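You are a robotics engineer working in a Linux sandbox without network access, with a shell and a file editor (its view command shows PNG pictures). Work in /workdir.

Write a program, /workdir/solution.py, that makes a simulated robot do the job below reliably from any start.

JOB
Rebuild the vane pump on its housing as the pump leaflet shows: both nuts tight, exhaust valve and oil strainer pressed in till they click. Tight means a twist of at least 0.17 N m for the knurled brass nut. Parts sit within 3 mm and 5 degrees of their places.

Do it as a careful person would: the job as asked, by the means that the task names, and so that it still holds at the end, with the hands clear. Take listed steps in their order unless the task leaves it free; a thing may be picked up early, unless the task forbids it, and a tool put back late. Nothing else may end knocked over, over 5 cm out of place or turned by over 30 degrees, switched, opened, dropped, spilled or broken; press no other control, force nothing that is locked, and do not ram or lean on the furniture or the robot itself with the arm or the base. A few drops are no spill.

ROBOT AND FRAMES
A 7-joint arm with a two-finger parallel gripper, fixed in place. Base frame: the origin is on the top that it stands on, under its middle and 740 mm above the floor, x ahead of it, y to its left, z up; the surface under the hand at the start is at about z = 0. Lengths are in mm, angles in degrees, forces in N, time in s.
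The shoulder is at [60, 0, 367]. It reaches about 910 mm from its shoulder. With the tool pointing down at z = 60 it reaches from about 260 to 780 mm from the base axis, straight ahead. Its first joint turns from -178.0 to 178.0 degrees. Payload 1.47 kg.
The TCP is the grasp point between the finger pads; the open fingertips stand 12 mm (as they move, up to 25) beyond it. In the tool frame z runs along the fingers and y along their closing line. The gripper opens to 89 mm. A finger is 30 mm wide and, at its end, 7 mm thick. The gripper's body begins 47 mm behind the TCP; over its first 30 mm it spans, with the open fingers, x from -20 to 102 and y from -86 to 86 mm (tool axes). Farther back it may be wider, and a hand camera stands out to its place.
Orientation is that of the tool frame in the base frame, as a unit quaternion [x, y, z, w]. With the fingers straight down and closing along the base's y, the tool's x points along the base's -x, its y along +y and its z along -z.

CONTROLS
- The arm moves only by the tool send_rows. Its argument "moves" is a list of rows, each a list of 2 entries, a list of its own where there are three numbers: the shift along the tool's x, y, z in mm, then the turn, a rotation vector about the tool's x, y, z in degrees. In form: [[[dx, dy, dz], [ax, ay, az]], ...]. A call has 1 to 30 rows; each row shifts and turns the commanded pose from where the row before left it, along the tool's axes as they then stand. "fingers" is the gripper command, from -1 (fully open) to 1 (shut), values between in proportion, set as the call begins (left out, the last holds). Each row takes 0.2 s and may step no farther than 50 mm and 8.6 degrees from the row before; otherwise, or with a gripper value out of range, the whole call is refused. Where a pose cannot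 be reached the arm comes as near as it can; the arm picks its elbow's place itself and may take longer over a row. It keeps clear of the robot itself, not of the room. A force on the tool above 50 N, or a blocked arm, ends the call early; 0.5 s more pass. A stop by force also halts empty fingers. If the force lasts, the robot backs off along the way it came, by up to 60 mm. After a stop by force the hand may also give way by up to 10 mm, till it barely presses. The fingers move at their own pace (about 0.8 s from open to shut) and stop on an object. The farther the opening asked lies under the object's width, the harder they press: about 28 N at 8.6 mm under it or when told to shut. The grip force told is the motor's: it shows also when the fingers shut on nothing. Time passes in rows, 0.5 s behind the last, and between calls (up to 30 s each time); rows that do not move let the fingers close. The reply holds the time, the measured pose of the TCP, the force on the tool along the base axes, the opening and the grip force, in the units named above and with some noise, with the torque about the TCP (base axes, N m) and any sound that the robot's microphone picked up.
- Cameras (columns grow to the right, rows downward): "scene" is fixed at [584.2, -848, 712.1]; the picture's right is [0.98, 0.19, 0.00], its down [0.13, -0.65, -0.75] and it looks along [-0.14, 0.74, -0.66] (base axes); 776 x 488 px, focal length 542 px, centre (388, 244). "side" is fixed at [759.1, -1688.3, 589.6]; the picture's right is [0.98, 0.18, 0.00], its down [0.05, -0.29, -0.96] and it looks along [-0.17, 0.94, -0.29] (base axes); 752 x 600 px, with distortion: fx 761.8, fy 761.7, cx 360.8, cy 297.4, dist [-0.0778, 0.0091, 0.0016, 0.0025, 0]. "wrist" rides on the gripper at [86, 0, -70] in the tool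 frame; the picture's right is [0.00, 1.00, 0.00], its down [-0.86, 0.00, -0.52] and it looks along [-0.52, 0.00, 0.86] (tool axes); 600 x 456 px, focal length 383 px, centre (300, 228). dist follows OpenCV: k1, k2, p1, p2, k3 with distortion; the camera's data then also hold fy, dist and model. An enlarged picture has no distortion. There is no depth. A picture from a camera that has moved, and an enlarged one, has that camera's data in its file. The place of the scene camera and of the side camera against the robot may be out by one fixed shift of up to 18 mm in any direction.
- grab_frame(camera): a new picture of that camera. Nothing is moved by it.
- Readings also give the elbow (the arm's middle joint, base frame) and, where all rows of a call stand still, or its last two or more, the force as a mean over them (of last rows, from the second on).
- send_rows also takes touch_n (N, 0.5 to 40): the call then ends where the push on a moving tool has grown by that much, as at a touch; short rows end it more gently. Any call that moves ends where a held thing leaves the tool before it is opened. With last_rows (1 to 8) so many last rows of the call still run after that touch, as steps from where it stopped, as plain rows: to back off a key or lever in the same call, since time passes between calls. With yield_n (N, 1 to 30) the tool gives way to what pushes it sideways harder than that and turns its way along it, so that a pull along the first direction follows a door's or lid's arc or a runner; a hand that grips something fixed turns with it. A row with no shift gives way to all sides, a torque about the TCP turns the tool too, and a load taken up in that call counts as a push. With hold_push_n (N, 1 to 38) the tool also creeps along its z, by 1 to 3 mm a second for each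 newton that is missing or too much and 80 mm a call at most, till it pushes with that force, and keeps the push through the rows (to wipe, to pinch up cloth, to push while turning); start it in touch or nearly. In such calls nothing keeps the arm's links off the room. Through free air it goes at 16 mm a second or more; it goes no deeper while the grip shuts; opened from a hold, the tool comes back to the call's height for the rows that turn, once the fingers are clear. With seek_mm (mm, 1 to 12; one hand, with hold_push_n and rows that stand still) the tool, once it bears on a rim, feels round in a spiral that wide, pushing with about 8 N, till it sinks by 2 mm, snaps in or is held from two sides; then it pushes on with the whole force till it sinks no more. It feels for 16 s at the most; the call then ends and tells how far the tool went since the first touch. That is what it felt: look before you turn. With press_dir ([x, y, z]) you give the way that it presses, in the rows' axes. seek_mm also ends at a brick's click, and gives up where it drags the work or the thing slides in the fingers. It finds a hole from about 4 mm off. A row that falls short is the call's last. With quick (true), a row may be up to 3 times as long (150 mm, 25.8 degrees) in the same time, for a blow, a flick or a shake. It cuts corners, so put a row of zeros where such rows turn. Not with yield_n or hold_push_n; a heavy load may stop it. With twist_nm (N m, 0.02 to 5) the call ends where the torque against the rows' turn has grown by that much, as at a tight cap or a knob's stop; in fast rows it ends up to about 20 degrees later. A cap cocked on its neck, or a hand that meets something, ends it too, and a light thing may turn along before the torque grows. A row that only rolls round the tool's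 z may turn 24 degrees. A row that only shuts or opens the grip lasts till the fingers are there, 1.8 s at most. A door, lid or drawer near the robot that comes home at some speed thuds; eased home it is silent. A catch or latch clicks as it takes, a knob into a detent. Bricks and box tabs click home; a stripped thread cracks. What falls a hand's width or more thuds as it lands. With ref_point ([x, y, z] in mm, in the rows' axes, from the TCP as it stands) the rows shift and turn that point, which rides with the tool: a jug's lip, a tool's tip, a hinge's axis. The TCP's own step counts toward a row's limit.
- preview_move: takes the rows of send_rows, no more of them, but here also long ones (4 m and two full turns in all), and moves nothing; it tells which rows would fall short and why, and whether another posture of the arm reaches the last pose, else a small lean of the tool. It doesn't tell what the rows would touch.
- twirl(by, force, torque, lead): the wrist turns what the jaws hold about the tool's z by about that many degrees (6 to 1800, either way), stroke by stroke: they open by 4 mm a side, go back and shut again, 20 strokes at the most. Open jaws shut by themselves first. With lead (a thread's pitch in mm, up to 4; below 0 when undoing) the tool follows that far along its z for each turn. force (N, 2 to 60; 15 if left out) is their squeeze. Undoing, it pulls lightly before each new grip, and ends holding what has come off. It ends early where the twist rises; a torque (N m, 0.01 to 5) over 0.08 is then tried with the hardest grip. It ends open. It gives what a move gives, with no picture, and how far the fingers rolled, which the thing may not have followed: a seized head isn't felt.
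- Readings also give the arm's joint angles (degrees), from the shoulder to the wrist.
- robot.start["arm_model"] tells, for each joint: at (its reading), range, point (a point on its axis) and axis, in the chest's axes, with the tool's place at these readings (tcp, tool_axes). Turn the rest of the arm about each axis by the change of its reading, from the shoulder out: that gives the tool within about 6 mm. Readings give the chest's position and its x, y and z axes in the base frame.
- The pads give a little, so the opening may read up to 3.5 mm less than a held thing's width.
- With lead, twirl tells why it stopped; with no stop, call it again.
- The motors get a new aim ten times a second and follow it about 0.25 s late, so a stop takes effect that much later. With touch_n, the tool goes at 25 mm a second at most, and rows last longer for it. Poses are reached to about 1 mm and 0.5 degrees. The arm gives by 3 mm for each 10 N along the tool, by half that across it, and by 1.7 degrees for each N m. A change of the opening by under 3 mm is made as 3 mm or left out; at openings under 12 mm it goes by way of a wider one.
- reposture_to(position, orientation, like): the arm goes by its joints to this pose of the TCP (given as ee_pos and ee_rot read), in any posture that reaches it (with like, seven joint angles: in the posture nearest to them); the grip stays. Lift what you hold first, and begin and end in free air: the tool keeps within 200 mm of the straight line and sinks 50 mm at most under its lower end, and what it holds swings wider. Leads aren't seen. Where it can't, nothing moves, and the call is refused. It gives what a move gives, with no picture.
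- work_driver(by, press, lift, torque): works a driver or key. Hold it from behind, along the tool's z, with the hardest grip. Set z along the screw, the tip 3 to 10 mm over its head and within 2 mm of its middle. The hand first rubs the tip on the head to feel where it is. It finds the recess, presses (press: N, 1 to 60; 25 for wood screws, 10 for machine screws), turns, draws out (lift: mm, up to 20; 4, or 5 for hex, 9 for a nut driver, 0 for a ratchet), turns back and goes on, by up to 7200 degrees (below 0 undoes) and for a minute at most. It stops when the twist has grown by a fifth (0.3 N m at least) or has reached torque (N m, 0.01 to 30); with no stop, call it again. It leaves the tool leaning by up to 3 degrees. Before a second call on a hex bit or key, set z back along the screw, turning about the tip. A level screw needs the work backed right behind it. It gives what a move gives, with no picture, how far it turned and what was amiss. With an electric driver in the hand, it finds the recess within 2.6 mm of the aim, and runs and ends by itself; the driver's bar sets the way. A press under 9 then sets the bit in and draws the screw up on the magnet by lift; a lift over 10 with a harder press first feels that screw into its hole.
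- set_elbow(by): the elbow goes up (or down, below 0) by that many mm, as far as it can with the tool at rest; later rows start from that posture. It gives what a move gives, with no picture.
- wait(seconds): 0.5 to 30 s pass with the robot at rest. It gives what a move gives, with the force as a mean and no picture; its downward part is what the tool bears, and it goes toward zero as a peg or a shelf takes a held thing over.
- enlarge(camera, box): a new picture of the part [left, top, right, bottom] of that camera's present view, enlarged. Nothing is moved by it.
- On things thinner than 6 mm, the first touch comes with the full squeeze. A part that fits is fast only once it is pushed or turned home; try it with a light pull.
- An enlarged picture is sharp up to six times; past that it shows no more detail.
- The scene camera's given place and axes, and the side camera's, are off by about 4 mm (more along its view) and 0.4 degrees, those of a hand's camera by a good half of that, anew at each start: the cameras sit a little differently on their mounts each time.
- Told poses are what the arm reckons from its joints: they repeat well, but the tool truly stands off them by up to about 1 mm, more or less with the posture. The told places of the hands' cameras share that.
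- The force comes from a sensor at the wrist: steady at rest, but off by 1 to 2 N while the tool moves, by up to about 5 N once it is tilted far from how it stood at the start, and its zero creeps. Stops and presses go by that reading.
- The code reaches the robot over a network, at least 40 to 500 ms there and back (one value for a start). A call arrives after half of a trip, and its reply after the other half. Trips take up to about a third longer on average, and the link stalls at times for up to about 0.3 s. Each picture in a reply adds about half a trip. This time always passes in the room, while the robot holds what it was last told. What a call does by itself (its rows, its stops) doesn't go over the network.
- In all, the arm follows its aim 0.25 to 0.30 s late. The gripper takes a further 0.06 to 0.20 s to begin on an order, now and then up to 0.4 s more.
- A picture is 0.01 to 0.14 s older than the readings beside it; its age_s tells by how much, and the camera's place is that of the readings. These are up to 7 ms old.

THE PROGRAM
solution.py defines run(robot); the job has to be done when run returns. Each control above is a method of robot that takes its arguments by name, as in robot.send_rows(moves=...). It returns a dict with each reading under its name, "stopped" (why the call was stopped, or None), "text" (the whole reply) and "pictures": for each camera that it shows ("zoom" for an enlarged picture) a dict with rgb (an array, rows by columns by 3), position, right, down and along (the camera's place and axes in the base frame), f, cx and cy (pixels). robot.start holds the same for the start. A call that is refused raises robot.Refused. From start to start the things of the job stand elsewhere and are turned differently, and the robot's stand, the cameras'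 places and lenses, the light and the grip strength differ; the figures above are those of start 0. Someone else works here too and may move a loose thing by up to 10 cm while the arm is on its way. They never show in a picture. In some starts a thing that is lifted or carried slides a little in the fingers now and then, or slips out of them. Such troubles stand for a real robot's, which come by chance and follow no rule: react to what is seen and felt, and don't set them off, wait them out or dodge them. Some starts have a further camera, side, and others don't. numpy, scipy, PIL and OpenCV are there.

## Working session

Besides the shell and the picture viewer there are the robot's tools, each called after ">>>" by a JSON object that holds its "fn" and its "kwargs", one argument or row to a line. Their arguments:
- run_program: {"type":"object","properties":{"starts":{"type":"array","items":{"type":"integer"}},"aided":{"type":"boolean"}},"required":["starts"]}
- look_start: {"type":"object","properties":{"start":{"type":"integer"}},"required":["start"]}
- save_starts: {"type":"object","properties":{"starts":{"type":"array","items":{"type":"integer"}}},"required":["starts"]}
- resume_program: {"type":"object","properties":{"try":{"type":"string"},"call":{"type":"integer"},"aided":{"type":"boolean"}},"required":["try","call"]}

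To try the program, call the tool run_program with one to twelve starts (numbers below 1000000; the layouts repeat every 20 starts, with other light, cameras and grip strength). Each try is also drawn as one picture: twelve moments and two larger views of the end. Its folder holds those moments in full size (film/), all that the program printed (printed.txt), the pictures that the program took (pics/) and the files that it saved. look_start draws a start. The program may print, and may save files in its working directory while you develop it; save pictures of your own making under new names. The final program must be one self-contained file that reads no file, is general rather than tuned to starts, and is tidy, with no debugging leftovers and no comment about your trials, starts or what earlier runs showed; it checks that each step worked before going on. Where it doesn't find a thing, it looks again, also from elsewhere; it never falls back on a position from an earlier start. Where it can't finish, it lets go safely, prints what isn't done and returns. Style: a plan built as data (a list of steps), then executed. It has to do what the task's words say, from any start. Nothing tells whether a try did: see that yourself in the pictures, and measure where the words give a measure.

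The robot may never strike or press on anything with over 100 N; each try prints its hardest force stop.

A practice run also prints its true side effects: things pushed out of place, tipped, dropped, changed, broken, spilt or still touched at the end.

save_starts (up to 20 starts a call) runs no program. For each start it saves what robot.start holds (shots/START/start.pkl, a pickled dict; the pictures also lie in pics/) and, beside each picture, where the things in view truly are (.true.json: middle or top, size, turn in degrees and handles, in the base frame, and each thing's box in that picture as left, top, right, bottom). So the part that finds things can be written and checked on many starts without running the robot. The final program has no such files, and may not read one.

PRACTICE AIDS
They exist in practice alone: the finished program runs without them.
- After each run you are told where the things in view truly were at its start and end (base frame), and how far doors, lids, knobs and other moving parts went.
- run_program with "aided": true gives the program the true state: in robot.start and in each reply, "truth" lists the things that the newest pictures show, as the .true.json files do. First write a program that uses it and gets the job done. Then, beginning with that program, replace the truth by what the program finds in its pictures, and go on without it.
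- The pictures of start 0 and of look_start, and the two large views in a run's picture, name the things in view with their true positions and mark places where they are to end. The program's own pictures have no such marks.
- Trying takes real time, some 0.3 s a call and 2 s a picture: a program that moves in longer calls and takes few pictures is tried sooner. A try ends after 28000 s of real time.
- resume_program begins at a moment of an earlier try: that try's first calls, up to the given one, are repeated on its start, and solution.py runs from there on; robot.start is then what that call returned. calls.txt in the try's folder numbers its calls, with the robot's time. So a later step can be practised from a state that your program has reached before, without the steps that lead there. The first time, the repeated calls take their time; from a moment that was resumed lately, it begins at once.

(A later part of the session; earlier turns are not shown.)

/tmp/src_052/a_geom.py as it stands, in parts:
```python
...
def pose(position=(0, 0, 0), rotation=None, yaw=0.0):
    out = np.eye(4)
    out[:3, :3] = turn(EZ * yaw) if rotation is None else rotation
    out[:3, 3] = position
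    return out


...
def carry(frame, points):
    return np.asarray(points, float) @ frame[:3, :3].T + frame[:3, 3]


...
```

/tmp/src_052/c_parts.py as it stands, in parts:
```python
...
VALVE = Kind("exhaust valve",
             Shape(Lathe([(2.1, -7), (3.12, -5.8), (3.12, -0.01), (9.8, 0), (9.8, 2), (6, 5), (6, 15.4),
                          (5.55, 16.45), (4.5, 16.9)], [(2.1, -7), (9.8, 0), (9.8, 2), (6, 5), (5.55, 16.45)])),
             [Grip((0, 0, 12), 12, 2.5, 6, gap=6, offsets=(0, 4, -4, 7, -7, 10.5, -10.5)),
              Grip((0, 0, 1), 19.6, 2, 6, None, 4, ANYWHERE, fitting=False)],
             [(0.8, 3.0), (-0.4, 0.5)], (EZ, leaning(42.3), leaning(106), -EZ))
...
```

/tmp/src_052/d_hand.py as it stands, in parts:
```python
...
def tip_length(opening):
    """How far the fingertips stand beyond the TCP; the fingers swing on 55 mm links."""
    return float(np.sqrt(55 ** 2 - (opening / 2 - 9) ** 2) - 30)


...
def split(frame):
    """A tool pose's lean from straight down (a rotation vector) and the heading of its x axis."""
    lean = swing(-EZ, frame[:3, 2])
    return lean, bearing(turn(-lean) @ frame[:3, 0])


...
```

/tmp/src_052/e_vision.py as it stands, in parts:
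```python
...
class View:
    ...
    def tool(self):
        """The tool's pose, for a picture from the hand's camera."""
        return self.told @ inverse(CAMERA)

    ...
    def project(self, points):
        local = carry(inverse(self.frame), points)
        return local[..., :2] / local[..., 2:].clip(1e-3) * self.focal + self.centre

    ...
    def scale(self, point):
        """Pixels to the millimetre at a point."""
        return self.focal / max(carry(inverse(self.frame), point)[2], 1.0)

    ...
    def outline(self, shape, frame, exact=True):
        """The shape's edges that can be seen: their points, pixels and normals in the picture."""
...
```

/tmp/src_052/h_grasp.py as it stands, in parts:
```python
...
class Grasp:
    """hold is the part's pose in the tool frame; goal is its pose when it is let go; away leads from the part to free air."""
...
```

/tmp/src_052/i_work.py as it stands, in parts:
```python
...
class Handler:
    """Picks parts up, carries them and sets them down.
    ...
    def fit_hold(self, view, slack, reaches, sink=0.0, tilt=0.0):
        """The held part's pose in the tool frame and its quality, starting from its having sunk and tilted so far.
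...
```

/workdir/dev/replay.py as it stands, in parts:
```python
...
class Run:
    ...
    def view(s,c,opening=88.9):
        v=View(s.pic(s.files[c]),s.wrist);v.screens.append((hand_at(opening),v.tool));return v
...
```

View /workdir/v/m.png

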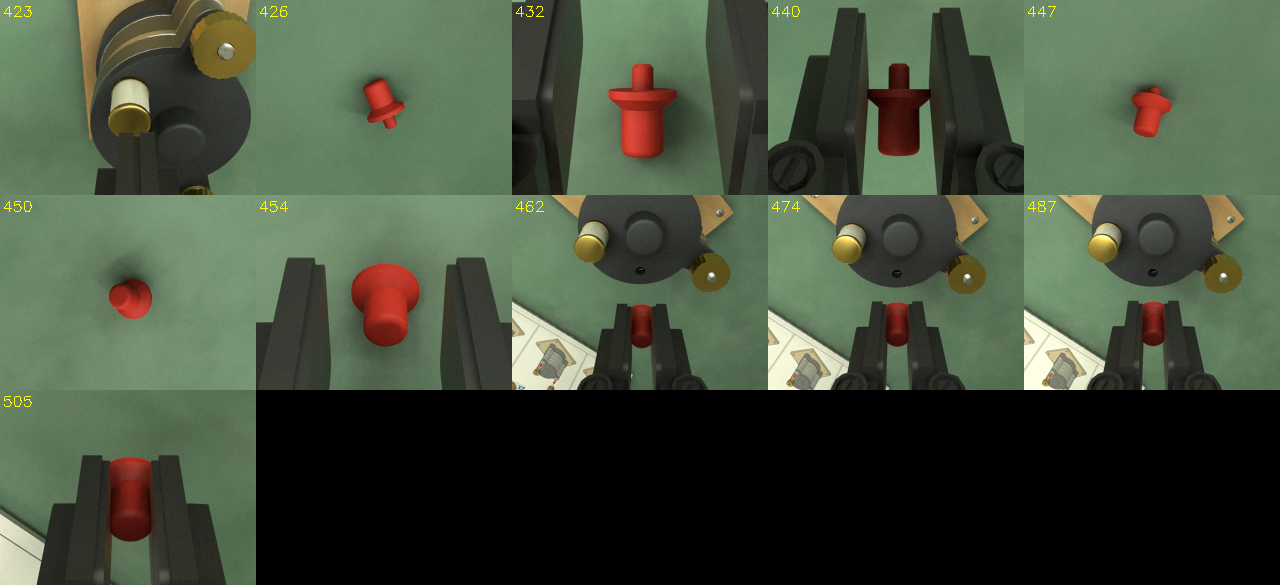

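```bash
cd /workdir; awk 'NR>=462 && NR<=503' runs/052_start209/calls.txt | awk '{printf "%s:%.1f ",substr($4,1,1),$2-p; p=$2}'; echo; grep -n "def bear" -A32 src/f_arm.py; grep -n "def ease" -A16 src/f_arm.py; grep -h "^ *push \| push " runs/0[2-4]*/log.txt 2>/dev/null | cut -c1-90 | awk '{$1=$1};1' | tail -60
```

```text
e:1246.6 s:2.1 s:3.2 s:1.6 s:1.5 s:1.6 s:1.5 s:1.4 s:1.5 p:0.3 s:1.5 r:1.7 e:0.3 s:2.0 s:3.3 s:1.6 s:1.5 s:1.6 s:1.6 s:1.5 s:1.5 s:1.4 s:1.6 p:0.2 s:1.6 e:0.2 s:2.0 s:3.3 s:1.1 s:1.2 s:1.1 s:1.2 s:1.2 s:1.1 s:1.2 s:1.1 s:1.6 s:1.6 s:1.4 s:2.7 g:0.2 p:0.4 
111:    def bear(self, force, till=lambda: False):
112-        """Pushes straight down in small steps up to a force, easing any pull to the side."""
113-        start = self.tool
114-        for _ in range(14):
115-            if self.force[2] > force - 2.5 or till():
116-                return
117-            aside = (0.5 * (start - self.tool)[:3, 3] + 0.12 * self.force) * (1, 1, 0)
118-            arrived = self.follow([shifted(self.aim, aside - EZ * min(2.5, 0.22 * (force - self.force[2])))] * 4)
119-            note('    bear', (self.tool - start)[:3, 3], (self.aim - start)[:3, 3], self.force, self.opening)
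120-            if not arrived:
121-                return
122-
123-    def alight(self):
124-        """Sinks the last millimetres, till the fingertips rest lightly on the floor."""
125-        for _ in range(7):
126-            if self.force[2] < 0.8:
127-                self.follow([shifted(self.aim, -EZ * 0.6)] * 2)
128-                note('    alight', self.tool[2, 3], self.force)
129-
130-    def worm(self, force, twist=np.eye(4)):
131-        """Pushes down in small steps, each with a twist, and gives way to the side, as a chamfer leads, till the tool sinks."""
132-        start = self.tool
133-        for _ in range(8):
134-            step = (0.22 * self.force * (1, 1, 0)).clip(-0.7, 0.7) - EZ * np.clip(0.25 * (force - self.force[2]), -1, 1)
135-            arrived = self.follow([shifted(twist @ self.aim, step)] * 2)
136-            note('    worm', (self.tool - start)[:3, 3], (self.aim - start)[:3, 3], self.force)
137-            if not arrived or (start - self.tool)[2, 3] > 1.5 and self.force[2] < force - 2.5:
138-                return
139-
140-    def seek(self, width, force):
141-        """Feels round in a spiral, pushing down, and follows the held part as far as it sinks."""
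142-        self.follow([self.aim] * 3, hold_push_n=force, press_dir=(-self.aim[2, :3]).tolist(), seek_mm=width)
143-
144:    def ease(self):
145-        """Takes the strain out of the arm where it still bears on something."""
146-        for _ in range(5):
147-            if np.linalg.norm(self.force) > 5:
148-                give = self.aim[:3, :3] @ (self.force @ self.aim[:3, :3] * COMPLIANCE)
149-                self.follow([shifted(self.aim, give)] * 3)
150-
151-    def open_to(self, width):
152-        rows = 3 + int(abs(width - self.opening) / 18) + 3 * (min(width, self.opening) < 12)
153-        self.follow([self.aim] * rows, fingers=float(np.clip(1 - 2 * width / FULL_OPENING, -1, 1)))
154-
155-    def coordinates(self, frame, roll):
156-        """Azimuth, distance and height round the shoulder, lean, and the heading that suits this wrist roll."""
157-        lean, heading = split(frame)
158-        azimuth = self.kinematics.azimuth(frame)
159-        distance = np.linalg.norm((frame[:3, 3] - self.kinematics.shoulder)[:2])
160-        return np.array([azimuth, distance, frame[2, 3], *(turn(-EZ * azimuth) @ lean),
[534 1352s] push -1.18 [-0.9 0.7 23.7] 17.5 False
[621 1514s] push -0.91 [-1. 2.2 12.2] 11.5 True
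[734 1688s] push 1.13 [-1.2 0. 25.9] 17.9 False
[820 1836s] push -0.05 [0.7 0.3 8. ] 11.8 True
[507 1207s] push -1.28 [-2.2 -0.3 17.7] 18.1 True
[568 1308s] push 0.11 [-0.3 -0.4 10.7] 11.6 True
[458 1134s] push -0.76 [-5.5 -0.3 18.3] 17.5 True
[506 1220s] push 0.38 [-2.5 0.7 10.5] 11.5 True
[469 1376s] push -2.16 [-1.2 0.3 17.3] 17.1 False
[535 1518s] push 0.53 [-2.2 -1. 13. ] 11.8 True
[474 1216s] push -1.01 [ 0.4 -0.7 24. ] 17.6 False
[559 1375s] push -0.35 [-1.8 1.2 11.3] 11.5 True
[478 1233s] push -2.03 [-0.5 0.3 23.8] 17.7 False
[548 1356s] push -0.31 [ 0.6 0.9 14.2] 11.6 True
[493 1162s] push 0.59 [-3. -3.1 12.1] 17.9 True
[544 1247s] push -0.7 [-0.7 -1.8 12.6] 11.5 True
[428 1101s] push -1.31 [-4.8 1.6 19.7] 17.7 True
[546 1310s] push 0.06 [-2.2 -0.5 10.5] 11.6 True
[438 1216s] push -2.13 [-1.6 1.5 22. ] 17.9 False
[501 1342s] push -0.67 [-2.2 -0.8 9.6] 11.5 True
[511 1235s] push -0.07 [-4.5 -0.3 14.8] 17.7 True
[608 1396s] push -1.14 [-0.3 1.2 15.5] 11.7 True
[524 1287s] push -0.65 [-2.2 2.5 26.6] 18.0 True
[575 1372s] push -0.62 [-3.7 -0.1 14.8] 11.7 True
[574 1306s] push -1.0 [-1.5 4. 17. ] 17.7 True
[649 1430s] push -0.9 [-1.1 2.1 16.6] 11.6 True
[432 1105s] push -2.19 [ 0.8 -0.4 18.9] 17.7 False
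[498 1219s] push 0.12 [-1.4 0.4 7.9] 11.6 True
[7 1603s] push 5.7 [-2. 5.3 24.1] 11.5 False
[13 1627s] push -0.4 [-1.3 2.8 10.4] 11.5 True
[431 1241s] push 0.58 [-1.7 -0.2 16.1] 17.6 True
[509 1379s] push 2.15 [-3.7 0.5 24. ] 11.5 False
[502 1230s] push -1.17 [-0.2 0.3 24.2] 17.7 False
[568 1346s] push -1.05 [-2. 2. 11.6] 11.6 True
[433 1220s] push 0.71 [-1.1 0. 25.5] 18.0 False
[508 1354s] push 0.93 [-1.6 -1.7 16.2] 11.5 True
[519 1284s] push 0.96 [-4. 2.2 15.3] 17.6 True
[606 1440s] push -0.66 [-0.2 2.8 17.4] 11.5 True
[540 1363s] push -1.07 [-3.3 1.6 18.2] 18.0 True
[606 1480s] push 3.59 [-3. 8.4 25.1] 12.1 False
[610 1494s] push -2.31 [-2.5 1.6 9.4] 12.1 True
[431 1115s] push 1.49 [-1.3 -0.1 24.6] 17.6 False
[507 1242s] push -0.35 [-2.4 -0.9 14.3] 11.6 True
[463 1278s] push 0.83 [-4.1 -3.4 16.2] 17.6 True
[533 1405s] push -1.63 [ 0.1 -1.5 16.3] 11.7 True
[666 1982s] push 1.24 [-2.8 0.2 23.9] 17.6 False
[741 2137s] push -0.4 [-0.4 0.4 11.6] 11.5 True
[522 1515s] push -2.11 [-2.4 1.4 21.8] 17.5 True
[621 1715s] push 0.01 [-0.5 -1.9 17. ] 11.5 True
[478 1280s] push -0.15 [-3.2 0. 16.4] 17.6 True
[542 1393s] push 5.57 [-3.3 2.1 24.8] 11.5 False
[549 1414s] push 2.05 [-5. -0.6 25.1] 11.5 False
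[645 1594s] push -0.34 [-2.6 0.6 14.6] 11.5 True
[473 1299s] push 0.26 [-3.1 -1. 21.6] 17.7 True
[571 1491s] push 3.23 [-2.3 -3.6 24.7] 11.6 False
[581 1522s] push 2.19 [-2.6 -3.6 24.3] 11.6 False
[524 1305s] push 0.23 [-2. 4.3 20.8] 17.6 True
[648 1522s] push -1.43 [-0.3 1.9 16.8] 11.5 True
[543 1392s] push 6.39 [-2.4 0. 24.5] 11.5 False
[559 1414s] push -0.4 [-1.2 -0.2 11.7] 11.5 True
```

```bash
cd /workdir && cat > /tmp/t209.py <<'EOF'
exec(open('/workdir/dev/replay.py').read())
from types import SimpleNamespace as NS
R=Run('052_start209');ims=[]
v0=R.view(462,11.6);rot=v0.tool[:3,:3].T;print('lean',split(v0.tool))
g=VALVE.grips[0]
def crop(v,f,half=22):
    px=v.project(carry(f,VALVE.shape.middle));h=int(half*v.scale(f[:3,3]));im=cv2.resize(cv2.getRectSubPix(v.rgb[:,:,::-1].copy(),(2*h,2*h),tuple(map(float,px))),(320,320))
    im=np.uint8(255*(im/255.)**.7)
    for p in v.outline(VALVE.shape,f)[1]: cv2.circle(im,tuple(np.rint((p-px)*160/h+160).astype(int).tolist()),1,(255,255,0),-1)
    return im
for c in (462,474,487,505):
    v=R.view(c,11.6);h=Handler.__new__(Handler);h.kind=VALVE;best=[]
    for tilt in range(-21,22,7):
        res=[]
        for x in (0,-4,4,-8,8):
          for d in (6,3):
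            h.grasp=Grasp(g,pose((x,0,tip_length(12)-d),rot)@pose(-g.point),None)
            res.append(h.fit_hold(v,(2,.15,2,.05,.5,.5),[3,1.5],0,tilt))
        q,hold=max(res,key=lambda m:m[0]);best.append((q,tilt,hold))
    print(c,' '.join('%d:%.2f(%.1f,%.1f)'%(t,q,*carry(hold,g.point)[[0,2]]) for q,t,hold in best))
    ims.append(crop(v,v.tool@max(best,key=lambda m:m[0])[2]))
cv2.imwrite('/workdir/v/m.png',np.hstack(ims))
EOF
python3 /tmp/t209.py
```

```text
lean (array([ 2.04,  0.14, -0.  ]), -89.58994265105282)
462 -21:0.54(2.7,15.9) -14:0.79(1.9,16.6) -7:0.89(-0.6,18.9) 0:0.83(-1.8,19.9) 7:0.71(-2.4,20.3) 14:0.40(-2.9,20.3) 21:0.35(-5.8,19.1)
474 -21:0.50(2.1,16.1) -14:0.72(2.7,15.7) -7:0.88(-0.4,18.5) 0:0.79(-1.8,19.7) 7:0.84(-1.9,19.6) 14:0.41(-4.7,22.7) 21:0.42(-3.7,18.5)
487 -21:0.45(1.4,16.7) -14:0.71(2.5,15.9) -7:0.86(-0.2,18.3) 0:0.73(-1.6,19.5) 7:0.74(-2.0,19.7) 14:0.47(-6.0,22.9) 21:0.44(-2.7,17.0)
505 -21:0.68(4.4,14.0) -14:0.73(2.2,16.0) -7:0.90(0.2,17.8) 0:0.84(-1.2,19.0) 7:0.86(-1.6,19.2) 14:0.50(-1.7,19.2) 21:0.47(-8.4,24.5)
```

View /workdir/v/m.png

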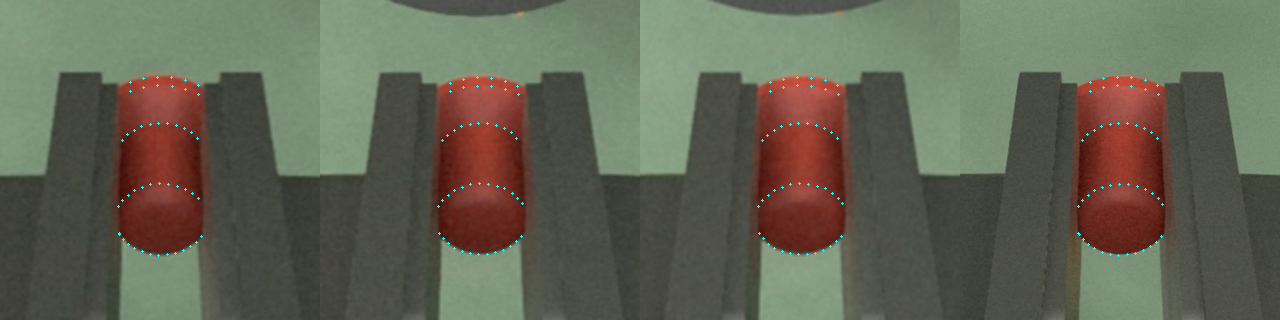

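```bash
cd /workdir && wc -l src/*.py
```

```text
    87 src/a_geom.py
   208 src/b_shapes.py
   199 src/c_parts.py
   195 src/d_hand.py
   288 src/e_vision.py
   256 src/f_arm.py
   485 src/g_world.py
   234 src/h_grasp.py
   605 src/i_work.py
    44 src/z_run.py
  2601 total
```

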